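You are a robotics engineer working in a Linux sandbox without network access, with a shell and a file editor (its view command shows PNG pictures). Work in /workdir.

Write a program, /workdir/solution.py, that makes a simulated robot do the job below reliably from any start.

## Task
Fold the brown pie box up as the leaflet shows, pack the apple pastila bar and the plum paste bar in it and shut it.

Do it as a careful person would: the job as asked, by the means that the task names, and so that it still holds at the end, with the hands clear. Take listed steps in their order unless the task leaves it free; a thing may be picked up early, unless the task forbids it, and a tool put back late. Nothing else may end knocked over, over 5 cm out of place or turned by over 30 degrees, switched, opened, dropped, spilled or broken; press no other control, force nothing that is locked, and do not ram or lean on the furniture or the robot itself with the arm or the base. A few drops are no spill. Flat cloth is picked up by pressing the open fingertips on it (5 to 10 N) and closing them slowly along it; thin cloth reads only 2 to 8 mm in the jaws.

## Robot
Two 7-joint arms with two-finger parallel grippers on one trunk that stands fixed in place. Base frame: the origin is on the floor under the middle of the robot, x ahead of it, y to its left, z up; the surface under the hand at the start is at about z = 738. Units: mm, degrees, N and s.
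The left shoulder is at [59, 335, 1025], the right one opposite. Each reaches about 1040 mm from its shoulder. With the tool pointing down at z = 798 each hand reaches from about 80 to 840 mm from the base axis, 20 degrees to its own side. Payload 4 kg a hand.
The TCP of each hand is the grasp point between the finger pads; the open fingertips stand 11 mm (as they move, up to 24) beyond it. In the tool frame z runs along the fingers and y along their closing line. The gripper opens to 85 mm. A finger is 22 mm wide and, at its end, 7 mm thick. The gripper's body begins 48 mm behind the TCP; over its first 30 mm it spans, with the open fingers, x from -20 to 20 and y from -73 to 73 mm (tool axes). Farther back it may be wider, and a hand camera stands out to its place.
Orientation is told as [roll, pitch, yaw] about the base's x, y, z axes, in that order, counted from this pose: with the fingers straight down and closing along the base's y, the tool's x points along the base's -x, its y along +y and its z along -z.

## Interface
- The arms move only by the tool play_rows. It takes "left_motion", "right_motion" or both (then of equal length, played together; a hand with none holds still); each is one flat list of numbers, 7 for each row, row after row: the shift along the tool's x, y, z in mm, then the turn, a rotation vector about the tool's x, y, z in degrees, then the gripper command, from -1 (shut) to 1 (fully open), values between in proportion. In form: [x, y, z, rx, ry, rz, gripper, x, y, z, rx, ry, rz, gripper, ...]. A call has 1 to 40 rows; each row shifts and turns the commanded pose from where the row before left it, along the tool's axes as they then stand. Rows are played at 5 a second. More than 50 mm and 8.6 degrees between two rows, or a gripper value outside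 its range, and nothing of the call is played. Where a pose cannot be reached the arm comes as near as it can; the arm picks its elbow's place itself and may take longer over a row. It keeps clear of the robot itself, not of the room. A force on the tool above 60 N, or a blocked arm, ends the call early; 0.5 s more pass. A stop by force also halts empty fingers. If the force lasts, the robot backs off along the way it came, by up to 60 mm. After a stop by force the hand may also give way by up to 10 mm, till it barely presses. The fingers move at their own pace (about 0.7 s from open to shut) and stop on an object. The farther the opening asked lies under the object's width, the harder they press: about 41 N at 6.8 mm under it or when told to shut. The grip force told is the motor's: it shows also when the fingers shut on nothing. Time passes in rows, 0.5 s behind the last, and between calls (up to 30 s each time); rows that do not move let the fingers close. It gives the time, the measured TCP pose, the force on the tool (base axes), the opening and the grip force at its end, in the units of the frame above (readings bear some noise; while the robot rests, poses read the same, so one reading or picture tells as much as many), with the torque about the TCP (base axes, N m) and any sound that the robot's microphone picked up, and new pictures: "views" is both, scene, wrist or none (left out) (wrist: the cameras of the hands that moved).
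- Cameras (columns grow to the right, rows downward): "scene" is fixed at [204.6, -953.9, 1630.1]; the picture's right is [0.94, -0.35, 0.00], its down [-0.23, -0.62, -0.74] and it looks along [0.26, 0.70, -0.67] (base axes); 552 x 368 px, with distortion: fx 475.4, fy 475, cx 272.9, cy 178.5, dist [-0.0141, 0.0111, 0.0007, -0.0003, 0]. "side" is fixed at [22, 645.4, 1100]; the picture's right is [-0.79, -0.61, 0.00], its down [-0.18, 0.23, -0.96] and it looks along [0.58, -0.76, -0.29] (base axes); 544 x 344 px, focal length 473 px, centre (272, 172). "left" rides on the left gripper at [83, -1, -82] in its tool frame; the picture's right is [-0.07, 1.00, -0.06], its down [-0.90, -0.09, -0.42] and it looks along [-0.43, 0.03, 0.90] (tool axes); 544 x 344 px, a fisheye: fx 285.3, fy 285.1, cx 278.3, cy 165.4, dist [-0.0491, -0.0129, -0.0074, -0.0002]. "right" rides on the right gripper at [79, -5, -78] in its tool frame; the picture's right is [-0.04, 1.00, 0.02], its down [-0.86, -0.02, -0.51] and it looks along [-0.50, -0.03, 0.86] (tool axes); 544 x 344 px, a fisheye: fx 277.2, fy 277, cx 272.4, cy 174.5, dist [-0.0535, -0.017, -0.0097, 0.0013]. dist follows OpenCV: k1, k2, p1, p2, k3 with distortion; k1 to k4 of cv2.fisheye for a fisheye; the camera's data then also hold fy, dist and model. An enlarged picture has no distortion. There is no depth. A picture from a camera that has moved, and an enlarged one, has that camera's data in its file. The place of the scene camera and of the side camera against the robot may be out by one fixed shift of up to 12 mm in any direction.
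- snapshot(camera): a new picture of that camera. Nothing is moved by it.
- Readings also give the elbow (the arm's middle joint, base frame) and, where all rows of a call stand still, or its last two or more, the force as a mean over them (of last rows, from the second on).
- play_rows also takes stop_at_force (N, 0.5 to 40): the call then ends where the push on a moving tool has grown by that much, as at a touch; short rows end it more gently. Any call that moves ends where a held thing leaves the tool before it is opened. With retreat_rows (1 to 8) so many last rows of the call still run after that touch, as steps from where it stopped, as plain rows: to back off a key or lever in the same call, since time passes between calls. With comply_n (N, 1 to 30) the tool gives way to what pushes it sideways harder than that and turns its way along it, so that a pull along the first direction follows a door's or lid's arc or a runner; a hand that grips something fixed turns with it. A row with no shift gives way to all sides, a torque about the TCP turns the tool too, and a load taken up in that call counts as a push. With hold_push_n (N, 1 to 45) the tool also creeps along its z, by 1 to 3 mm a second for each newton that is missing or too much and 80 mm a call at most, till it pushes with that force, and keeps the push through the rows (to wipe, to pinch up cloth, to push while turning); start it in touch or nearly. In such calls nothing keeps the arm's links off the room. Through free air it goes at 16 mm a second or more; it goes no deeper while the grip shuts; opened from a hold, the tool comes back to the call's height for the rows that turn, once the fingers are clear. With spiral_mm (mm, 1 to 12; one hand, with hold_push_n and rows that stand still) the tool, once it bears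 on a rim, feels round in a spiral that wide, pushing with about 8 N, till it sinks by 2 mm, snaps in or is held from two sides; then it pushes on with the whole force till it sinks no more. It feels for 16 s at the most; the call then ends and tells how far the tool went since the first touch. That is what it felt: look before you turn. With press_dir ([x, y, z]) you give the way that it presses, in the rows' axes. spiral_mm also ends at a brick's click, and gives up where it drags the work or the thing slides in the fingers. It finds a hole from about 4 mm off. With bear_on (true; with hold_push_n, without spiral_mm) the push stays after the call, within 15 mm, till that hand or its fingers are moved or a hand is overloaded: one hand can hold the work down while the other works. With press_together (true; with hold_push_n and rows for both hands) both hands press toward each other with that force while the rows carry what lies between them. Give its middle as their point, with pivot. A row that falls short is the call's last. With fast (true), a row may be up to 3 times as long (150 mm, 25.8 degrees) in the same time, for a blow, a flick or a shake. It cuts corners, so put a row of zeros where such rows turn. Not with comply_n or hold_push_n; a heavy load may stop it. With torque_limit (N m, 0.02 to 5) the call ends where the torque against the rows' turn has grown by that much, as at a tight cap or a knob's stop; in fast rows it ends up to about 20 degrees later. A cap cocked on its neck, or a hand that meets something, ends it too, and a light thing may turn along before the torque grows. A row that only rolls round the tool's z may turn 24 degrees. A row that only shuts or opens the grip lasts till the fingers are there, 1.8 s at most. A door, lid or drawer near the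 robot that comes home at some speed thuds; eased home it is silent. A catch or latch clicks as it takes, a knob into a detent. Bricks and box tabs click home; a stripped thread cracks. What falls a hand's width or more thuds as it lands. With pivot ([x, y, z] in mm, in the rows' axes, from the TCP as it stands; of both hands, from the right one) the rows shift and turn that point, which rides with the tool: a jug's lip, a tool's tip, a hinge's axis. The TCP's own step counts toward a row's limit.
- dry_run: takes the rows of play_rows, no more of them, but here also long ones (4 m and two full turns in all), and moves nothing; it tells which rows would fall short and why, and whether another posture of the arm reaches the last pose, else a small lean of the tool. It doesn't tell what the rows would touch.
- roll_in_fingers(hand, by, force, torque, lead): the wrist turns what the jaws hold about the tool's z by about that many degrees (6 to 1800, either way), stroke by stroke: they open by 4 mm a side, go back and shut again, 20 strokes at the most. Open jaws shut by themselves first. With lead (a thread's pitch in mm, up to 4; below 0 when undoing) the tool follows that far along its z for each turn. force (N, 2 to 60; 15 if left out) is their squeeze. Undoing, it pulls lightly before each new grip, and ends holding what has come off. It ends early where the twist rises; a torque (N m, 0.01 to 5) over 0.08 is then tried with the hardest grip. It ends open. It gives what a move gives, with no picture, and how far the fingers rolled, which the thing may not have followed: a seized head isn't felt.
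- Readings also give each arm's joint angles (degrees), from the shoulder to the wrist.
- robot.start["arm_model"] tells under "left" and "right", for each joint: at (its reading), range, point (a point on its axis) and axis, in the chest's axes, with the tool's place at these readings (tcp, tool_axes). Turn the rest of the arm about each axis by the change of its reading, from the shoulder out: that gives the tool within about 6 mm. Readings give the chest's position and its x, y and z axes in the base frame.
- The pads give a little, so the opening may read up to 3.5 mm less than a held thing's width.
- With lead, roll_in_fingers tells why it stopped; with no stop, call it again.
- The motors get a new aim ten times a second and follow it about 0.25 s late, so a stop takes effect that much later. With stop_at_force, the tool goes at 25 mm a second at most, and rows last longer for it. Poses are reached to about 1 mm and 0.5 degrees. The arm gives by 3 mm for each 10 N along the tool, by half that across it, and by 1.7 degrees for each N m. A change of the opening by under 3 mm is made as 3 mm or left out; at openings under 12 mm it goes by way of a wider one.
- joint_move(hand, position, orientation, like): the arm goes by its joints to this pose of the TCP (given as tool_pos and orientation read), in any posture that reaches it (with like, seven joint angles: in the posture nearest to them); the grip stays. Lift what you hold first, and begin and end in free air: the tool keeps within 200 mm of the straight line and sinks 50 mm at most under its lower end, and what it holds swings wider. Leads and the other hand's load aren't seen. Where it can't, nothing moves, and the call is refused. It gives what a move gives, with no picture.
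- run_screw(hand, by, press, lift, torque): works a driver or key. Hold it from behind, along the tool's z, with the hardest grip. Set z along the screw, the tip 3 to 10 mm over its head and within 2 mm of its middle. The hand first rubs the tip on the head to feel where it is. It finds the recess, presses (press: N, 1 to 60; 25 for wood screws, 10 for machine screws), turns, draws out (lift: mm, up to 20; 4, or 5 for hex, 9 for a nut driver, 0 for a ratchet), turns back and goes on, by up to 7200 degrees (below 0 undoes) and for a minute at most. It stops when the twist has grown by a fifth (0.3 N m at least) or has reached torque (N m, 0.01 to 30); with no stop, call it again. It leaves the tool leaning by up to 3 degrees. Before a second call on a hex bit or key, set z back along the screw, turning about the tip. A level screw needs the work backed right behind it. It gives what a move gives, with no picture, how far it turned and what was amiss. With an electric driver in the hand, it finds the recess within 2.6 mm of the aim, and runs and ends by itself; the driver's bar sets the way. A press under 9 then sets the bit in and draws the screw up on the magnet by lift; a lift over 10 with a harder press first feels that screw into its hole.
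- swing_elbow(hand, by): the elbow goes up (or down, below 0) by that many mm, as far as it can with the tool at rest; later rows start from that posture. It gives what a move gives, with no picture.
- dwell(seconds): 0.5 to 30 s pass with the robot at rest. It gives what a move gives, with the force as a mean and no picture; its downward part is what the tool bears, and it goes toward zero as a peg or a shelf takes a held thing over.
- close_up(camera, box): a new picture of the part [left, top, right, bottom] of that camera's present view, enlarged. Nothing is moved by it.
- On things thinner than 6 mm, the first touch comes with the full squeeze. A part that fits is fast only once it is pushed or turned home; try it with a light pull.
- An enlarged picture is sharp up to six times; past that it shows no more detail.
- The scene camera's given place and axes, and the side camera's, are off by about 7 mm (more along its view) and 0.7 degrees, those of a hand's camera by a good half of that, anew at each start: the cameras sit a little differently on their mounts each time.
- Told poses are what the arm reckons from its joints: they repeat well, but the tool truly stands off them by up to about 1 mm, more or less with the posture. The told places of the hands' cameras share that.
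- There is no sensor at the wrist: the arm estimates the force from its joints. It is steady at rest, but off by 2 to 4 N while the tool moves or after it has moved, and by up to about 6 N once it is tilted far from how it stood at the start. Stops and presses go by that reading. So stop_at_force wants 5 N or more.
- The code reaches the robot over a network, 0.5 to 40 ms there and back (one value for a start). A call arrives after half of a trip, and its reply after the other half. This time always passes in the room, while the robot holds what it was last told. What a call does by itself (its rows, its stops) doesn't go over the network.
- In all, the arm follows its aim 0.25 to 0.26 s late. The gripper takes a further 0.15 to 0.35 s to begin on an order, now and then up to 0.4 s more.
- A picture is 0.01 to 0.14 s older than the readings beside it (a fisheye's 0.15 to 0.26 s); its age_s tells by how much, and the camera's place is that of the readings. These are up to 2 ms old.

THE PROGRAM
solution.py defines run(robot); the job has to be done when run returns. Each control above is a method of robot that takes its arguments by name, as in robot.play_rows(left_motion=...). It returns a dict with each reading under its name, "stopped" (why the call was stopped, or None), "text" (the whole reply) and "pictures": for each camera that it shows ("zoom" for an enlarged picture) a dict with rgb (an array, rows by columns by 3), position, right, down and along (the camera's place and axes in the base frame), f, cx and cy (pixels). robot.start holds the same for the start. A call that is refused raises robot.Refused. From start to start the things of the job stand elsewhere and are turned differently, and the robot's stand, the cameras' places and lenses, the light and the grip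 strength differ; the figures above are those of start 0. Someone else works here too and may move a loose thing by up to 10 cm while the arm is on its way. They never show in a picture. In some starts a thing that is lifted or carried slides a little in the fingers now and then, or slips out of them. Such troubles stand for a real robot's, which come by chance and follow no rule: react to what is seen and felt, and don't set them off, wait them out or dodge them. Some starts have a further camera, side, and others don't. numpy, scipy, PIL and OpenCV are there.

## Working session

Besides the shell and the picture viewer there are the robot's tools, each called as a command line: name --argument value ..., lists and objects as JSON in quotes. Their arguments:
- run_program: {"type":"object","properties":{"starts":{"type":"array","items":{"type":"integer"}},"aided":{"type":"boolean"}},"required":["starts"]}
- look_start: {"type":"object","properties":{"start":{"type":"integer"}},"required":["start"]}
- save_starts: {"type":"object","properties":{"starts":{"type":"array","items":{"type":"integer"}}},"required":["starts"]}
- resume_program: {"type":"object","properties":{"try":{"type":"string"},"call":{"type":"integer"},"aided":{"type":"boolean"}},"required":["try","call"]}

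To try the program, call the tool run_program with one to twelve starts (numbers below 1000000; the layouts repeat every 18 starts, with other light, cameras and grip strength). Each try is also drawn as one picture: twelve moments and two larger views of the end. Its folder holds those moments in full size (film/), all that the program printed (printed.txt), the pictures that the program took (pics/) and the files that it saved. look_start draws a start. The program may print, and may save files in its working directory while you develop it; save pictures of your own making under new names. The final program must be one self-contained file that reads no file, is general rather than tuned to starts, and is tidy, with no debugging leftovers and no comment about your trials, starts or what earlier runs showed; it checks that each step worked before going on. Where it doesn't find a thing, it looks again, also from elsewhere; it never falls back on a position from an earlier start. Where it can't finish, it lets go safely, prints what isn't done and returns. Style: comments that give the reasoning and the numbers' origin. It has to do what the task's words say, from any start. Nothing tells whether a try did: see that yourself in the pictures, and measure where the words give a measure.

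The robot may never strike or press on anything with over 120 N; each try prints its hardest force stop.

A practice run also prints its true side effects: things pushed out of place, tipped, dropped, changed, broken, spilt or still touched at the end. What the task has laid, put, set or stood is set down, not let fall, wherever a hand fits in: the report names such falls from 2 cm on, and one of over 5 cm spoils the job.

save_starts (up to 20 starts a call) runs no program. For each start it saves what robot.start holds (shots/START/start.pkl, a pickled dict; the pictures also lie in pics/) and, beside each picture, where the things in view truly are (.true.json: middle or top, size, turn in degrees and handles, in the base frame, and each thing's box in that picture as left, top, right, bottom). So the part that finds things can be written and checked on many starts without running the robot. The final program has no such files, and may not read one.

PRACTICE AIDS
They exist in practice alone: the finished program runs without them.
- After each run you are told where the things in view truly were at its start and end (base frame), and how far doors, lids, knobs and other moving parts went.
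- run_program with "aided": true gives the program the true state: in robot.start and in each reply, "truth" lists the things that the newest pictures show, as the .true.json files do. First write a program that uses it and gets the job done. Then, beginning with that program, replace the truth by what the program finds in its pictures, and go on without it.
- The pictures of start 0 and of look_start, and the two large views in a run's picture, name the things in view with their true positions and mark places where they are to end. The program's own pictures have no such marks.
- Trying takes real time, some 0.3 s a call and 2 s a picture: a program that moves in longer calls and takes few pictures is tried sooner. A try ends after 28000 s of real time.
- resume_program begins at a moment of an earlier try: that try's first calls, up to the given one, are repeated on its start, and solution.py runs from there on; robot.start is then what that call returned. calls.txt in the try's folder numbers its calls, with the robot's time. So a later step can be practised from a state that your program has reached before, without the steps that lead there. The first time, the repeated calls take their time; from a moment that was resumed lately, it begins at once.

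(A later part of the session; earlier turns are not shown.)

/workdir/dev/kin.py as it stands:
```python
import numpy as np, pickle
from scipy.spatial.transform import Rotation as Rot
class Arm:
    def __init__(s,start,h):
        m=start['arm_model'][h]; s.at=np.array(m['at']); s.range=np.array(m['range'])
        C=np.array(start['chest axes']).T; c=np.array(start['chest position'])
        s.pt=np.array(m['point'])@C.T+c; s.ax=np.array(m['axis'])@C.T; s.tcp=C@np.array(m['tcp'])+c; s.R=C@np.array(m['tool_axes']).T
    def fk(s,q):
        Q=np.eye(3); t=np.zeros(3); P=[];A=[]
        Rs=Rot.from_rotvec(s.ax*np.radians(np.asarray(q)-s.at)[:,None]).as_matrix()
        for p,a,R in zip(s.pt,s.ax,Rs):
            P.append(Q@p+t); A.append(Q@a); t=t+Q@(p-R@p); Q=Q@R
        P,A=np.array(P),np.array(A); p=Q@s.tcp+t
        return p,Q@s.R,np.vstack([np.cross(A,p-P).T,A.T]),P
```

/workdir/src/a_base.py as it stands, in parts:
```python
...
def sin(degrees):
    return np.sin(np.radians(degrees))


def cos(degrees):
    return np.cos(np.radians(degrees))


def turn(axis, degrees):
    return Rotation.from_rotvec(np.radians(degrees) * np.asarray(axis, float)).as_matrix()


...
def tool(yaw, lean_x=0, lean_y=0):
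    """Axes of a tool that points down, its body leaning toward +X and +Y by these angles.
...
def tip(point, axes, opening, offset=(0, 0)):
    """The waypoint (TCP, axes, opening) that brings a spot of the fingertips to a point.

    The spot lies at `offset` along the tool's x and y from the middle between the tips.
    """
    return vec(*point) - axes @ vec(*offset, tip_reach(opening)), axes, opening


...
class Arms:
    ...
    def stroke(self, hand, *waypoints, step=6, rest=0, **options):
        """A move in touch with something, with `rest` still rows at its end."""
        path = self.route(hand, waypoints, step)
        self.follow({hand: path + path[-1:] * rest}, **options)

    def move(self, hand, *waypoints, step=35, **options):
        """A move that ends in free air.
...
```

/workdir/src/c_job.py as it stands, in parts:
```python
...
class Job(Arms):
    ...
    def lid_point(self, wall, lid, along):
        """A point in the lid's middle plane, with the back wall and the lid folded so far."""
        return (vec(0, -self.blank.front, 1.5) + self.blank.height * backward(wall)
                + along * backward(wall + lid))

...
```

```bash
cd /workdir && sed -n 420,860p src/c_job.py
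```

```text
    def flap_grip(self, wall, angle, opening, away=0):
        point = (self.lid_point(wall, 0, self.blank.lid)
                 + (self.blank.flap - 24 + away) * backward(wall + angle))
        return tip(point, about_x(90 - wall - angle) @ tool(180), opening)

    def lid_push(self, wall, lid, part, into=0, tilt=0):
        """The shut fingers on the lid's outer face, `part` of its length from its crease."""
        angle = wall + lid
        point = self.lid_point(wall, lid, part * self.blank.lid)
        point += (into - 1.5) * backward(angle + 90)
        point[1] += np.clip(lid / 25, 0, 2)  # keeps the back wall pressed against the ears
        return tip(point, about_x(max(104 - angle, 35 + tilt)) @ tool(270), 0,
                   (11 if angle + tilt < 145 else -11, 0))

    def place_tray(self):
        """Slides the tray, held by its front wall, to where the lid has room."""
        blank, grip = self.blank, self.commanded("left")
        tray, wings = (blank.side + 3, blank.back_end, blank.front + 3), blank.footprint(0)[2]
        spots = rim_spots([tray, wings], 30, 0)
        wrists = [("right", 0, blank.back_end - 230, 400), ("left", -70, blank.front - 110, 400),
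                  ("right", *self.lid_point(0, 0, 78) + (blank.wing_crease - 180, 0, 315))]
        goal = self.table.best_place(self.frame, spots + [(0, blank.front + 50, 45, 0)], wrists,
                                     (540, -130, -14))
        way = self.table.way(self.frame, goal, spots)
        self.stroke("left", *[self.carried(grip, frame) for frame in way], step=12, rest=2)
        self.frame = goal
        self.locate_lid()

    def crease_lid(self):
        """Creases the back wall, the wings and the flap while the left hand holds the tray."""
        blank, grip = self.blank, self.commanded("left")
        sag = 34  # where the creased back wall stays under the lid's weight

        def tipped_wing(*state):
            return self.tipped(self.wing_grip(*state), TILT)

        def pinch(place, away, what):
            self.move("right", place(85, away), step=25)
            self.stroke("right", place(85, 0), step=25)
            self.follow({"right": [place(opening, 0) for opening in (60, 30, 0, 0, 0)]})
            if not self.has_card("right"):
                raise Unfinished(what + " can't be pinched")

        def unpinch(opening, what):
            if not self.has_card("right"):
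                raise Unfinished(what + " slipped from the fingers")
            self.jaws("right", opening)

        self.move("right", tip((-110, blank.back_end - 35, 260), tool(180, 0, -62), 85))
        self.tip_tray(grip, TIPPING)
        pinch(lambda *jaws: tipped_wing(-1, -3, 0, *jaws), 110, "the lid")
        self.tip_tray(grip, LOWERING, [self.wing_grip(-1, wall, 0, 0) for wall in TIPPING])
        self.follow({"right": [self.wing_grip(-1, wall, 0, 0) for wall in steps(TILT, 88, 12)]})
        self.tip_tray(grip, TIPPING,
                      [self.wing_grip(-1, wall, 0, 0) for wall in np.linspace(88, sag, 12)])
        for side in -1, 1:
            if side == 1:
                pinch(lambda *jaws: tipped_wing(1, sag, 0, *jaws), 110, "a wing")
            self.follow({"right": [tipped_wing(side, sag, angle, 0) for angle in
                                   (*steps(0, 102, 14), *[102] * 18, *steps(102, 56, 7))]})
            unpinch(40, "a wing")
            self.move("right", tipped_wing(side, sag, 56, 40, 110), step=25)
        # The flap is left half creased: springing against the front wall, it holds the lid shut.
        pinch(lambda *jaws: self.tipped(self.flap_grip(sag, 0, *jaws), TILT), 45, "the flap")
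        states = steps((TILT, sag, 0), (0, 1, 100), 20)
        self.tip_tray(grip, states[:, 0], [self.flap_grip(*state, 0) for state in states[:, 1:]])
        self.follow({"right": [self.flap_grip(1, angle, 0)
                               for angle in (*[100] * 12, *steps(100, 55, 7))]})
        unpinch(24, "the flap")
        self.move("right", self.flap_grip(1, 55, 24, 70), step=20)

    def square_wing(self, side):
        """Lays a wing flat on the lid, from where it springs back to square."""
        crease = self.lid_point(0, 0, 78) + (side * self.blank.wing_crease, 0, 0)
        radius = self.blank.wing - 14

        def outer_finger(out, z, opening=26, lean=0):
            return tip(crease + (side * out, 0, z), tool(90, -side * lean), opening,
                       (0, -side * opening / 2))

        def on_wing(angle, opening=26, lean=0):
            give = np.interp(angle, (90, 118), (0, 10))  # takes up the play in the left's hold
            return outer_finger(radius * cos(angle) - give, radius * sin(angle), opening, lean)

        # The lid has sprung up. The inner finger presses it down by the top of the half folded
        # wing, and stays there while the jaws shut.
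        out, z = radius * cos(56) - 2, radius * sin(56)
        self.move("right", outer_finger(out + 26, 115))
        self.stroke("right", *[outer_finger(out + opening, z, opening)
                               for opening in (26, 22, 17, 12, 0)], step=15, rest=2)
        # A level push would only swing the box aside. So the pinch turns the wing past the
        # upright, to where the outer finger alone can go on, pressing the lid on the table.
        self.stroke("right", *[on_wing(90 + lean, 0, lean) for lean in range(0, 29, 7)], rest=4)
        self.stroke("right", on_wing(123, 20, 28), rest=4)
        self.stroke("right", on_wing(135, 20, 28), on_wing(148, 20, 21), on_wing(160),
                    on_wing(182), rest=8)
        self.stroke("right", on_wing(150), on_wing(120), on_wing(90), outer_finger(13, radius),
                    step=8)
        self.move("right", outer_finger(13, 115))
        self.mend_wrist("right")

    def wing_stands(self, view, side):
        """Whether a wing's edge is over its crease. Half folded, it shows 25 mm farther out."""
        blank = self.blank
        points = [[self.lid_point(0, 0, along) + (side * (blank.wing_crease + out), 0, blank.wing)
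                   for along in np.arange(55, blank.lid - 25)] for out in range(-15, 13)]
        return shows_cut_edge(view, self.frame.to_base(points))

    def square_wings(self):
        sides = [1, -1]
        for x in 12, -15, 30, 0:
            for side in sides:
                self.square_wing(side)
            view = self.look_down("right", self.lid_point(0, 0, 70) + (x, 0, 280))
            sides = [side for side in sides if not self.wing_stands(view, side)]
            if not sides:
                return
        raise Unfinished("a wing doesn't stand up")

    def raise_back(self):
        """Creases the back wall for good and leaves the lid leaning open."""
        blank, grip = self.blank, self.commanded("left")
        position, axes, _ = under = self.tipped(self.lid_push(-2, 0, 0.46, -14, TILT), TILT)
        self.move("right", tip((-40, blank.back_end - 10, 130), tool(180, -10, -35), 0),
                  (position - (0.54 * blank.lid + blank.flap + 8) * axes[:, 2], axes, 0))
        self.tip_tray(grip, TIPPING)
        self.stroke("right", under, self.tipped(self.lid_push(0, 0, 0.46, 0, TILT), TILT), step=20)
        self.tip_tray(grip, LOWERING, [
            self.lid_push(1.2 * (TILT - tilt), 0.3 * (TILT - tilt), 0.46, 0, tilt)
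            for tilt in LOWERING])
        upright = 90, 22, 0.48
        states = [*steps((1.2 * TILT, 0.3 * TILT, 0.46), upright, 16), *[upright] * 24,
                  *steps(upright, (24, 4, 0.48), 16)]
        self.follow({"right": [self.lid_push(*state) for state in states]})
        # The wall springs back to about 40 degrees, which shows the print on the lid's outside.
        lid = [self.lid_point(40, 7, blank.lid / 2 + along) for along in range(-60, 60)]
        face = self.frame.to_base(np.array(lid)[:, None] + [(x, 0, 0) for x in range(-60, 60)])
        if find_apple(self.view_from("right", self.behind_lid()), face) is None:
            raise Unfinished("the back wall doesn't stay up")
        self.jaws("left", 30)
        self.move("left", self.shifted("left", (0, 0, 90)), step=20)

    def behind_lid(self):
        position, axes, opening = self.lid_push(24, 4, 0.48)
        return position + 150 * backward(30), axes, opening

    def locate_tray(self):
        return self.locate("left", self.blank.rim(), (0, 20, 270))

    # ------------------------------------------------------------------------ the bars

    def sight(self, name, view):
        """The Bar of that name, if the picture shows it.

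        Of its two ways round, that one is taken whose X points away from the left shoulder.
        """
        clues = view, BARS[name], self.frame.origin[2]
        bar = find_label(*clues) or find_wrapper(*clues)
        if bar is None:
            return None
        out = bar.origin - SHOULDER["left"]
        middle = (np.degrees(np.arctan2(out[1], out[0])) * 3 + self.frame.yaw) / 4
        return Bar(bar.origin, (bar.yaw - middle + 90) % 180 + middle - 90, bar.up, bar.width)

    def seek(self, name, bar=None):
        """Looks round for a bar, unless it has been sighted, and then at it from close by."""
        board = self.frame.from_base(self.board)
        eyes = [board + (*shift, 380)
                for shift in ((0, 0), (150, 0), (-130, 0), (0, 200), (0, -150))]
        for eye in eyes + [vec(20, 60, 330)] + eyes[:1]:
            bar = bar or self.sight(name, self.look("left", eye, tool(180, -24)))
            if bar:
                eye = self.frame.from_base(bar.to_base((0, 0, 110) + UPRIGHT @ EYE))
                bar = self.sight(name, self.look("left", eye, bar.axes @ UPRIGHT))
            if bar:
                return bar
        raise Unfinished(f"the {name} can't be found")

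    def leans(self, bar):
        """How far the left hand must lean along a bar, and at need across it, to get at it."""
        x, y, _ = self.frame.from_base(bar.origin) - (0, self.blank.front - 3, 0)
        if abs(x) < self.blank.side + 20 and abs(y) < 62:  # the knuckles would meet the front wall
            return -12, 18 * np.sign(y * cos(bar.yaw - self.frame.yaw))
        shoulder = bar.from_base(SHOULDER["left"])
        for along, across in (12, 0), (22, 0), (22, 3), (22, 6), (25, 10), (28, 15):
            leans = -along, across * np.sign(shoulder[1])
            if np.linalg.norm((0, 0, 70) - WRIST * tool(180, *leans)[:, 2] - shoulder) < 718:
                break
        return leans

    def astride(self, place, leans, rise, opening):
        """The jaws across a bar whose top is at `place`, their tips `rise` over it."""
        axes = about_z(place.yaw - self.frame.yaw) @ tool(180, *leans)
        point = self.frame.from_base(place.origin) + (0, 0, rise)
        return tip(point, axes, BAR_WIDTH)[0], axes, opening

    def grip_gently(self, width):
        """Closes on a bar with about 2 N, twice what holds it; gives that opening, or None.

        Jaws that are stopped over a millimetre short of their aim squeeze with 20 N, which
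        dents the paste. They make no change under 3 mm, so each step starts from wider.
        """
        for opening in np.arange(width + 1, width - 4, -0.25):
            self.follow({"left": [self.shifted("left", opening=width + 6.2)] * 4
                         + [self.shifted("left", opening=opening)] * 6})
            if self.grip("left") >= 1.8:
                return opening
        return None

    def holds_bar(self):
        """The grip's reading scatters by 0.3 N, so a low one is taken several times."""
        forces = [self.grip("left")]
        while np.mean(forces) < 1.4 and len(forces) < 5:
            self.stroke("left", self.commanded("left"))
            forces.append(self.grip("left"))
        return np.mean(forces) > 0.7

    def level_bar(self, bar):
        """Draws a fallen bar that leans on something downhill, till it lies flat."""
        def at(way, rise):
            place = bar.moved(y=way * np.sign(bar.up @ bar.axes[:, 1]))
            return self.astride(place, self.leans(bar), rise, bar.width + 20)

        self.move("left", at(-4, 60), at(-4, 15))
        if self.lower("left", at(-4, -11)):
            self.lower("left", at(38, -11))
        self.move("left", self.shifted("left", (0, 0, 60)), step=15)

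    def pick_bar(self, name, bar, leans):
        """Grips a bar if it still lies there; gives the opening that holds it, or None."""
        def at(rise, play):
            return self.astride(place, leans, rise, bar.width + play)

        place = bar
        place = self.sight(name, self.view_from("left", at(70, 12), at(25, 12)))
        if not (place and place.near(bar, 8, 4)):
            return None
        # Only the thin fingertips fit beside the other bar with room to spare. They centre
        # the bar before the fingers go deeper.
        if not self.lower("left", at(-4.5, 12)):
            return None
        if leans[1]:
            # Jaws that lean across the bar meet only its edges. They swing upright while
            # they draw it to where they can stand so.
            self.lower("left", at(-11, 8))
            place = place.moved(y=np.clip(WRIST * sin(leans[1]), -40, 40))
            leans = leans[0], 0
            self.stroke("left", at(-11, 8), step=4)
        self.jaws("left", bar.width + 3)
        self.lower("left", at(-14, 3))
        return self.grip_gently(bar.width)

    def lay_bar(self, bar, lean, opening, y):
        """Carries the gripped bar low over the front wall; says whether it was set down."""
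        def at(y, z):
            """The bar across the tray's middle line, with its underside at the height z."""
            return self.astride(self.frame.moved(y=y, z=z + bar.height), (lean, 0), -14, opening)

        def raised(z):
            return vec(*start[:2], at(0, z)[0][2]), axes, opening

        start, axes, _ = self.commanded("left")
        before_wall, low, high = self.blank.front + 50, 40, self.blank.height + 14
        if start[1] > before_wall + 20:
            way = [raised(low), at(before_wall, low), at(before_wall - 15, high)]
        else:
            way = [raised(high)]
        view = self.view_from("left", *way, at(y, high), step=20)
        if not self.holds_bar():
            return False
        if fit([view], self.blank.rim, self.frame, spans=(4, 2.5))[2] < 0.45:
            self.locate_tray()  # it has been moved
            self.move("left", at(y, high), step=20)
        # The bar may have slid down in the jaws, and then meets the floor early.
        self.stroke("left", at(y, 19), step=12)
        self.lower("left", at(y, 3.5), 5)
        return self.holds_bar()

    def lies_well(self, bar, y):
        """Whether a bar lies level across the tray, from Y = y on, and out of the wings' way."""
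        spot = self.frame.from_base(bar.origin)
        return (abs(spot[0]) < max(4, self.blank.wing_crease - 7 - BAR_LENGTH / 2)
                and y - 7 < spot[1] < self.blank.front and abs(spot[2] - 3 - bar.height) < 9
                and abs(sin(bar.yaw - self.frame.yaw)) < sin(7) and bar.up[2] > cos(12))

    def pack(self, name, y):
        """Lays a bar across the tray at Y = y. One that slips out is sought and taken anew."""
        self.locate_tray()
        bar = None
        for _ in range(8):
            bar = self.seek(name, bar)
            if abs(bar.up @ bar.axes[:, 1]) > sin(12):
                self.level_bar(bar)
                continue
            leans = self.leans(bar)
            opening = self.pick_bar(name, bar, leans)
            self.carrying = opening is not None
            slipped = self.carrying and not self.lay_bar(bar, leans[0], opening, y)
            self.carrying = False
            self.jaws("left", max(bar.width + 4, self.opening["left"]))
            self.move("left", self.within_reach("left", self.shifted("left", (0, 0, 70))), step=15)
            bar = self.sight(name, self.locate_tray())
            if bar and not slipped and self.lies_well(bar, y):
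                return
        raise Unfinished(f"the {name} can't be laid in the box")

    def pack_apple_bar(self):
        """The knuckles don't fit next to the front wall, so this bar is pushed there."""
        front = self.blank.front
        self.pack("apple pastila bar", front - 72)

        def behind_bar(y, z):
            return tip((0, y - BAR_WIDTH / 2, z), tool(270, -8), 40, (11, 0))

        self.move("left", behind_bar(front - 81, 90))
        self.stroke("left", behind_bar(front - 81, 12), step=15)
        self.stroke("left", behind_bar(front - 38, 12), behind_bar(front - 46, 12), step=4)
        self.move("left", behind_bar(front - 46, 100), step=20)

    def pack_plum_bar(self):
        front = self.blank.front
        self.pack("plum paste bar", min(front - 100, -20))

    # ------------------------------------------------------------------------ shutting

    def lid_press(self, wall, lid, into=0):
        """As lid_push, with the fingers moving toward the lid's free end as it comes down."""
        return self.lid_push(wall, lid, np.interp(lid, (10, 60, 90), (0.46, 0.52, 0.6)), into)

    def tuck_lid_in(self):
        """The right hand pushes the lid over while the left one tucks the flap in."""
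        blank, front = self.blank, self.blank.front
        self.locate_tray()
        fence, horn = tool(90, 0, 55), tool(90, -12, 8)
        # The back wall is stiffer than the light tray's hold on the table: fence the tray in.
        self.move("left", tip((0, front + 40, 100), fence, 60),
                  tip((0, front + 14, 0.6 * blank.height), fence, 60, (11, 0)))
        self.stroke("left", tip((0, front + 3, 0.6 * blank.height), fence, 60, (11, 0)))
        # At these angles of the lid, the flap's edge is 20 mm over the rim and 16 mm under it.
        ajar, entered = np.degrees(np.arccos((blank.flap + vec(20, -16)) / blank.lid))

        def flap_edge(lid, angle):
            return (self.lid_point(90, lid, blank.lid) + (0, 2, 0)
                    + blank.flap * backward(90 + lid + angle) + 1.5 * backward(lid + angle))

        def tuck(point):
            return tip(point, horn, 24, (11, 0))

        self.move("right", self.behind_lid(), self.lid_push(24, 4, 0.48))
        # The back wall has to stand before the lid bends far, or the wings meet the back ears.
        self.stroke("right", *[self.lid_press(*state) for state in (
            (45, 10), (65, 15), (90, 25), (90, 45), (90, ajar))], step=5)
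        self.move("left", tip((0, front + 60, 50), fence, 24),
                  tuck(flap_edge(ajar, 40) + (0, 20, -18)), step=20)
        self.stroke("left", *[tuck(flap_edge(ajar, angle) + (0, -2.5, -18))
                              for angle in steps(30, 102, 7)], step=4)
        z, lids = flap_edge(ajar, 102)[2] - 18, steps(ajar, entered, 10)
        edges = [min(flap_edge(lid, 102)[1], front - 11) for lid in lids]
        self.follow({"left": [tuck((0, y, z)) for y in edges],
                     "right": [self.lid_press(90, lid) for lid in lids]})
        self.move("left", tuck((0, front + 5, z + 5)), tuck((0, front + 60, z + 30)), step=8)
        self.stroke("right", self.lid_press(90, 82), step=3)

    def lid_gap(self):
        """How far the lid's middle stands over the rim, by the parallax of its red apple."""
        views = [self.look("left", (-20, y, 270), self.frame.axes @ tool(180, -22))
                 for y in (0, 130)]
        self.park("left")
        top = self.frame.origin[2] + self.blank.height + 3
        lid = Plan(self.frame.origin, (60, 60), top, 1)
        apples = [find_apple(view, lid.points) for view in views]
        if any(apple is None for apple in apples):
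            return np.inf
        eyes = [view.pose()[0] for view in views]
        rays = np.subtract(apples, eyes)
        parts = np.linalg.lstsq(np.c_[rays[0], -rays[1]], eyes[1] - eyes[0], rcond=None)[0]
        gap = (eyes[0] + parts[0] * rays[0])[2] - top
        return gap if gap > -8 else np.inf  # red that lies deeper is the plum bar in an open box

    def shut(self):
        def over_lid(z):
            return self.lid_press(90, 90, -z)

        gap = np.inf
        for depth in 1.5, 3, 4.5:
            if gap > 20:  # the flap is out of the tray
                self.tuck_lid_in()
            else:
                self.move("right", over_lid(150), over_lid(gap + 15))
            # Held down for some seconds, the lid's crease loses most of its spring.
            self.stroke("right", over_lid(0), over_lid(-depth), step=3, rest=30)
            self.move("right", over_lid(5), over_lid(150), step=10)
            self.park("right")
            self.robot.dwell(seconds=3)
            gap = self.lid_gap()
            if gap < 4:
                return
        raise Unfinished("the lid doesn't stay down")

    def let_go(self):
        """Frees both hands from whatever they hold, and lifts them clear."""
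        for hand in reversed(HANDS):
            self.aim[hand] = self._read(hand)
            try:
                if hand in self.bearing:
                    self.release(hand)
                if hand == "left" and self.carrying:
                    self.lower(hand, self.shifted(hand, (0, 0, 8 - self.tip_at(hand)[2])), 5)
                width = self.width(hand)  # folded card opens with the jaws, so they open wide
                self.jaws(hand, 70 if 1 < width < 30 else min(85, width + 10))
                self.move(hand, self.shifted(hand, -60 * self.commanded(hand)[1][:, 2]), step=15)
            except (Unfinished, self.robot.Refused) as trouble:
                print(f"The {hand} hand can't be lifted clear: {trouble}")


STEPS = [(Job.survey, "find the flat box"),
         (Job.place_blank, "hold it down"),
         (Job.fold_sides, "fold the side walls"),
         (Job.fold_ears, "fold the ears"),
         (Job.raise_front, "raise the front wall"),
         (Job.roll_inner_wall, "roll the inner wall over"),
         (Job.lock_tabs, "lock its tabs"),
         (Job.place_tray, "make room for the lid"),
         (Job.crease_lid, "crease the lid"),
         (Job.square_wings, "fold the wings"),
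         (Job.raise_back, "raise the back wall"),
         (Job.pack_apple_bar, "pack the apple pastila bar"),
         (Job.pack_plum_bar, "pack the plum paste bar"),
         (Job.shut, "shut the box")]


def run(robot):
    job = Job(robot)
    for index, (step, _) in enumerate(STEPS):
        try:
            step(job)
        except (Unfinished, robot.Refused) as trouble:
            job.let_go()
            print(f"Stopped: {trouble}. Not done:", ", ".join(name for _, name in STEPS[index:]))
            return
    print("The box is folded, packed and shut.")
```

```bash
cd /workdir && cat tmp/mock.py && cat dev/build.py dev/resume.py dev/ed.py
```

```text
"""python3 tmp/mock.py FIRST LAST N [patch.py]: joint margins of the steps, offline, on all layouts with N jittered placements"""
import glob,pickle,sys,os
os.environ['OMP_NUM_THREADS']=os.environ['OPENBLAS_NUM_THREADS']='1'
sys.path[:0]=['dev']
exec(''.join(open(f).read() for f in sorted(glob.glob('src/*.py'))))
from kin import Arm
S0=pickle.load(open('shots/0/start.pkl','rb')); AR={h:Arm(S0,h) for h in HANDS}
for t in sys.argv[4:]: exec(open(t).read() if t.endswith('.py') else t)
LIM=np.array([175,126,175,145,175,117,175])
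seen={}
for f in sorted(glob.glob('runs/*/states.pkl')):
    if int(f[5:8])<58: continue
    s=pickle.load(open(f,'rb'))
    if 'square_wings' in s and 'fold_ears' in s: seen[int(f.split('start')[1].split('/')[0])%18]=[s[n][1]['frame'][2] for n in('fold_ears','square_wings')]+[s['fold_ears'][1]['blank'][2]]
def solve(h,q,p,R,n=3):
    for _ in range(n):
        a,B,J,_=AR[h].fk(q); J[:3]/=300
        e=np.r_[(p-a)/300,Rotation.from_matrix(R@B.T).as_rotvec()]
        if abs(e).max()<1e-3: break
        q=q+np.degrees(J.T@np.linalg.solve(J@J.T+1e-4*np.eye(6),e))
    return q
class M(Job):
    opening=dict(left=85,right=85)
    def setup(s):
        s.q={'left':vec(0,25,0,95,0,60,0),'right':vec(0,25,0,95,0,60,0)}; s.m={}; s.step='-'; s.reply=dict(s.reply); s.heard='click click'
        for h in HANDS: s.aim[h]=AR[h].fk(s.q[h])[:2]; s.park(h)
    def _read(s,h): return s.aim[h] if hasattr(s,'q') else Job._read(s,h)
    def play(s,paths,**o):
        for h,path in paths.items():
            for p,ax,op in path:
                s.aim[h]=s.frame.to_base(p),s.frame.axes@ax; s.opening[h]=op
                q=s.q[h]=solve(h,s.q[h],*s.aim[h]); s.reply[h+'_joint angles']=q
                for k,m in zip('1234567eS',[*(LIM-abs(q)),q[3]-10,q[5]-5]):
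                    key=s.step+' '+h[0]+k; s.m[key]=min(s.m.get(key,99),m)
        return True
    def width(s,h): return max(s.opening[h],9.5 if h=='left' else 0)
    def has_card(s,h): return True
    def force(s,h): return vec(0,0,40)
    def match(s,*a,**k): return True
    def view_from(s,h,*w,**o): s.move(h,*w,**o)
    def lift_edge(s,*a): Job.lift_edge(s,*a); return True
    def wing_stands(s,*a): s.ws=getattr(s,'ws',0)+1; return s.ws>RETRY
    def mend_wrist(s,h): pass
    def place_blank(s): s.pin_with_left((0,s.blank.front-33))
    def place_tray(s):
        g=s.commanded('left'); s.stroke('left',s.carried(g,s.tray)); s.frame=s.tray; s.locate_lid()
    def pack_apple_bar(s): s.locate_tray()
    def pack_plum_bar(s): pass
    def lid_gap(s):
        for y in 0,130: s.look('left',(-20,y,270),s.frame.axes@tool(180,-22))
        s.park('left'); return 0
RETRY=globals().get('RETRY',0)
find_apple=lambda *a:1
class R: start=S0; dwell=staticmethod(lambda **k:0)
def one(a):
    k,i=a; f0,f1,b=seen[k]; rg=np.random.default_rng(k*100+i); j=M(R)
    jit=lambda f:Frame(*f['origin'],f['yaw']).moved(*(rg.uniform(-1,1,3)*(20,20,5)*(i>0)))
    j.frame,j.tray=jit(f0),jit(f1); j.blank=Blank(2*b['side'],2*b['front'],b['height']); j.setup()
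    names=[s.__name__ for s,_ in STEPS]
    for n in names[1:names.index(sys.argv[2])+1]: j.step=n; getattr(j,n)()
    return {key:m for key,m in j.m.items() if key.split()[0] in names[names.index(sys.argv[1]):]}
if __name__=='__main__':
    from multiprocessing import Pool
    args=[(k,i) for k in sorted(seen) for i in range(int(sys.argv[3]))]
    res=Pool(os.cpu_count()).map(one,args); out={}
    for (k,i),r in zip(args,res):
        for key,m in r.items():
            if m<8: out.setdefault(key,[]).append((round(m),k))
    print(len(args),'tries')
    for key,v in out.items(): print(key,len(v),'neg',sum(m<0 for m,_ in v),sorted(v)[:6])
Min-norm IK (tmp/sim.py) reproduces the arm's elbow choice; tmp/mock.py runs the steps offline for joint margins.
import sys,glob
s=''.join(open(f).read() for f in sorted(glob.glob('/workdir/src/*.py')))
for t in sys.argv[1:]: s+='\n'+(open(t).read() if t.endswith('.py') else t+'\n')
open('/workdir/solution.py','w').write(s)
"""python3 dev/resume.py RUNDIR STEP [UNTIL]: builds a solution that goes on from that step"""
import sys,pickle,zlib,base64,subprocess,glob
d=glob.glob('/workdir/runs/'+sys.argv[1]+'*')[0]; st=pickle.load(open(d+'/states.pkl','rb'))[sys.argv[2]]
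open('/workdir/tmp/state.py','w').write(f"FROM={sys.argv[2]!r}; UNTIL={(sys.argv[3:] or [None])[0]!r}; STATE={base64.b64encode(zlib.compress(pickle.dumps(st)))!r}\n")
subprocess.run(['python3','/workdir/dev/build.py','/workdir/dev/t_log.py','/workdir/tmp/state.py']); print(d,'call',st[0])
import glob
def rep(old,new):
    hits=[f for f in glob.glob('/workdir/src/*.py') if old in open(f).read()]
    assert len(hits)==1,(hits,old); s=open(hits[0]).read(); assert s.count(old)==1,(s.count(old),old)
    open(hits[0],'w').write(s.replace(old,new))
def between(a,b,new):
    """replaces from the start of a up to (not including) b"""
    f,=[f for f in glob.glob('/workdir/src/*.py') if a in open(f).read()]; s=open(f).read(); assert s.count(a)==1,a
    i=s.index(a); j=s.index(b,i) if b else len(s); open(f,'w').write(s[:i]+new+s[j:])
```

```bash
cd /workdir && nproc && cat dev/kin.py && cat > tmp/p_wing.py <<'EOF'
def square_wing(self, side):
    crease = self.lid_point(0, 0, 78) + (side * self.blank.wing_crease, 0, 0)
    radius = self.blank.wing - 14
    ly = LY if side > 0 else LYN
    def outer_finger(out, z, opening=26, lean=0):
        return tip(crease + (side * out, 0, z), turn((0,1,0), -side * lean) @ tool(90, 0, ly), opening,
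                   (0, -side * opening / 2))
    def on_wing(angle, opening=26, lean=0):
        give = np.interp(angle, (90, 118), (0, 10))
        return outer_finger(radius * cos(angle) - give, radius * sin(angle), opening, lean)
    out, z = radius * cos(56) - 2, radius * sin(56)
    self.move("right", outer_finger(out + 26, 115))
    self.stroke("right", *[outer_finger(out + opening, z, opening)
                           for opening in (26, 22, 17, 12, 0)], step=15, rest=2)
    self.stroke("right", *[on_wing(90 + lean, 0, lean) for lean in np.linspace(0, LEAN, 5)], rest=4)
    self.stroke("right", on_wing(123, 20, LEAN), rest=4)
    self.stroke("right", on_wing(135, 20, LEAN), on_wing(148, 20, .75*LEAN), on_wing(160),
                on_wing(182), rest=8)
    self.stroke("right", on_wing(150), on_wing(120), on_wing(90), outer_finger(13, radius),
                step=8)
    self.move("right", outer_finger(13, 115))
Job.square_wing=square_wing
EOF
for cfg in "LEAN=28;LY=0;LYN=0" "LEAN=21;LY=0;LYN=0" "LEAN=24;LY=20;LYN=0" "LEAN=24;LY=-20;LYN=0" "LEAN=24;LY=-25;LYN=-25"; do echo "== $cfg"; python3 tmp/mock.py square_wings shut 3 tmp/p_wing.py "$cfg"; done
```

```text
2
import numpy as np, pickle
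from scipy.spatial.transform import Rotation as Rot
class Arm:
    def __init__(s,start,h):
        m=start['arm_model'][h]; s.at=np.array(m['at']); s.range=np.array(m['range'])
        C=np.array(start['chest axes']).T; c=np.array(start['chest position'])
        s.pt=np.array(m['point'])@C.T+c; s.ax=np.array(m['axis'])@C.T; s.tcp=C@np.array(m['tcp'])+c; s.R=C@np.array(m['tool_axes']).T
    def fk(s,q):
        Q=np.eye(3); t=np.zeros(3); P=[];A=[]
        Rs=Rot.from_rotvec(s.ax*np.radians(np.asarray(q)-s.at)[:,None]).as_matrix()
        for p,a,R in zip(s.pt,s.ax,Rs):
            P.append(Q@p+t); A.append(Q@a); t=t+Q@(p-R@p); Q=Q@R
        P,A=np.array(P),np.array(A); p=Q@s.tcp+t
        return p,Q@s.R,np.vstack([np.cross(A,p-P).T,A.T]),P
== LEAN=28;LY=0;LYN=0
54 tries
square_wings rS 53 neg 53 [(-82, 8), (-41, 8), (-38, 15), (-37, 8), (-37, 15), (-33, 6)]
raise_back lS 54 neg 45 [(-15, 15), (-13, 13), (-12, 14), (-10, 5), (-9, 0), (-9, 1)]
shut lS 29 neg 1 [(-5, 15), (0, 6), (1, 1), (1, 13), (1, 14), (2, 6)]
square_wings r2 1 neg 0 [(2, 5)]
square_wings r6 1 neg 1 [(-48, 5)]
square_wings re 1 neg 1 [(-113, 5)]
raise_back r2 2 neg 1 [(-10, 5), (2, 8)]
raise_back r6 1 neg 1 [(-23, 5)]
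raise_back re 1 neg 1 [(-112, 5)]
shut r2 2 neg 1 [(-10, 5), (2, 8)]
shut r6 1 neg 1 [(-56, 5)]
shut re 1 neg 1 [(-108, 5)]
square_wings r4 4 neg 0 [(2, 6), (4, 6), (5, 6), (7, 8)]
raise_back r7 6 neg 3 [(-86, 8), (-7, 17), (-3, 17), (3, 11), (6, 12), (7, 8)]
raise_back rS 1 neg 1 [(-104, 8)]
shut r7 6 neg 3 [(-86, 8), (-7, 17), (-3, 17), (3, 11), (6, 12), (8, 8)]
shut rS 1 neg 1 [(-104, 8)]
raise_back r4 1 neg 0 [(7, 17)]
== LEAN=21;LY=0;LYN=0
54 tries
square_wings rS 51 neg 41 [(-23, 8), (-17, 8), (-17, 15), (-16, 15), (-15, 6), (-15, 6)]
raise_back lS 54 neg 45 [(-15, 15), (-13, 13), (-12, 14), (-10, 5), (-9, 0), (-9, 1)]
shut lS 29 neg 1 [(-5, 15), (0, 6), (1, 1), (1, 13), (1, 14), (2, 6)]
square_wings r2 1 neg 0 [(6, 5)]
square_wings r6 1 neg 1 [(-48, 5)]
square_wings re 1 neg 1 [(-110, 5)]
raise_back r2 1 neg 1 [(-10, 5)]
raise_back r6 1 neg 1 [(-23, 5)]
raise_back re 1 neg 1 [(-112, 5)]
shut r2 1 neg 1 [(-10, 5)]
shut r6 1 neg 1 [(-56, 5)]
shut re 1 neg 1 [(-108, 5)]
square_wings r4 1 neg 0 [(8, 6)]
raise_back r7 5 neg 2 [(-7, 17), (-2, 17), (2, 11), (7, 8), (8, 12)]
shut r7 5 neg 2 [(-7, 17), (-2, 17), (2, 11), (7, 8), (8, 12)]
raise_back r4 1 neg 0 [(7, 17)]
== LEAN=24;LY=20;LYN=0
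54 tries
square_wings rS 27 neg 10 [(-17, 6), (-14, 6), (-12, 6), (-8, 15), (-4, 8), (-3, 15)]
raise_back lS 54 neg 45 [(-15, 15), (-13, 13), (-12, 14), (-10, 5), (-9, 0), (-9, 1)]
shut lS 29 neg 1 [(-5, 15), (0, 6), (1, 1), (1, 13), (1, 14), (2, 6)]
square_wings r2 1 neg 0 [(6, 5)]
square_wings r6 1 neg 1 [(-48, 5)]
square_wings re 1 neg 1 [(-110, 5)]
raise_back r2 1 neg 1 [(-10, 5)]
raise_back r6 1 neg 1 [(-25, 5)]
raise_back re 1 neg 1 [(-112, 5)]
shut r2 1 neg 1 [(-10, 5)]
shut r6 1 neg 1 [(-81, 5)]
shut re 1 neg 1 [(-108, 5)]
square_wings r4 1 neg 0 [(8, 6)]
raise_back r7 6 neg 2 [(-9, 17), (-5, 17), (2, 11), (6, 8), (7, 12), (7, 17)]
shut r7 6 neg 2 [(-9, 17), (-5, 17), (3, 11), (6, 8), (7, 12), (7, 17)]
raise_back r4 1 neg 0 [(7, 17)]
== LEAN=24;LY=-20;LYN=0
54 tries
square_wings rS 40 neg 27 [(-103, 10), (-90, 3), (-90, 4), (-90, 16), (-88, 11), (-83, 0)]
raise_back r2 12 neg 11 [(-10, 5), (-10, 17), (-9, 16), (-8, 10), (-8, 11), (-5, 0)]
raise_back r7 12 neg 12 [(-86, 4), (-84, 6), (-77, 0), (-75, 14), (-74, 0), (-73, 10)]
raise_back rS 11 neg 11 [(-113, 6), (-111, 10), (-103, 16), (-102, 4), (-100, 3), (-100, 11)]
raise_back lS 54 neg 45 [(-15, 15), (-13, 13), (-12, 14), (-10, 5), (-9, 0), (-9, 1)]
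shut lS 29 neg 1 [(-5, 15), (0, 6), (1, 1), (1, 13), (1, 14), (2, 6)]
shut r2 12 neg 11 [(-10, 5), (-9, 17), (-8, 10), (-8, 11), (-8, 16), (-5, 0)]
shut r7 12 neg 12 [(-86, 4), (-84, 6), (-77, 0), (-75, 14), (-74, 0), (-73, 10)]
shut rS 11 neg 11 [(-120, 10), (-113, 6), (-113, 16), (-111, 11), (-111, 17), (-110, 3)]
square_wings r2 1 neg 1 [(-2, 5)]
square_wings r6 1 neg 1 [(-47, 5)]
square_wings re 1 neg 1 [(-112, 5)]
raise_back r6 1 neg 1 [(-21, 5)]
raise_back re 1 neg 1 [(-112, 5)]
shut r6 2 neg 1 [(-50, 5), (2, 10)]
shut re 1 neg 1 [(-108, 5)]
square_wings r4 1 neg 0 [(8, 6)]
square_wings r1 1 neg 1 [(-9, 12)]
square_wings r3 1 neg 1 [(-7, 12)]
shut r3 1 neg 1 [(-1, 12)]
raise_back r4 1 neg 0 [(7, 17)]
== LEAN=24;LY=-25;LYN=-25
54 tries
raise_back lS 54 neg 45 [(-15, 15), (-13, 13), (-12, 14), (-10, 5), (-9, 0), (-9, 1)]
shut lS 29 neg 1 [(-5, 15), (0, 6), (1, 1), (1, 13), (1, 14), (2, 6)]
square_wings rS 14 neg 6 [(-181, 14), (-84, 0), (-77, 13), (-75, 17), (-69, 13), (-68, 17)]
raise_back r2 6 neg 6 [(-10, 5), (-9, 0), (-7, 17), (-6, 13), (-5, 13), (-4, 17)]
raise_back r7 5 neg 5 [(-79, 13), (-73, 13), (-71, 0), (-63, 17), (-61, 17)]
raise_back rS 6 neg 6 [(-210, 14), (-106, 13), (-103, 0), (-95, 13), (-84, 17), (-73, 17)]
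shut r2 6 neg 6 [(-10, 5), (-9, 0), (-7, 17), (-6, 13), (-5, 13), (-4, 17)]
shut r7 5 neg 5 [(-79, 13), (-73, 13), (-71, 0), (-63, 17), (-61, 17)]
shut rS 6 neg 6 [(-223, 14), (-114, 0), (-109, 17), (-108, 13), (-107, 13), (-106, 17)]
square_wings r2 2 neg 2 [(-25, 14), (-3, 5)]
square_wings r6 2 neg 2 [(-59, 14), (-43, 5)]
square_wings re 1 neg 1 [(-117, 5)]
raise_back r6 2 neg 2 [(-88, 14), (-22, 5)]
raise_back re 1 neg 1 [(-112, 5)]
shut r6 2 neg 2 [(-101, 14), (-51, 5)]
shut re 1 neg 1 [(-108, 5)]
square_wings r3 1 neg 0 [(3, 14)]
raise_back r3 1 neg 1 [(-96, 14)]
shut r3 1 neg 1 [(-96, 14)]
square_wings r4 2 neg 0 [(7, 17), (7, 17)]
```

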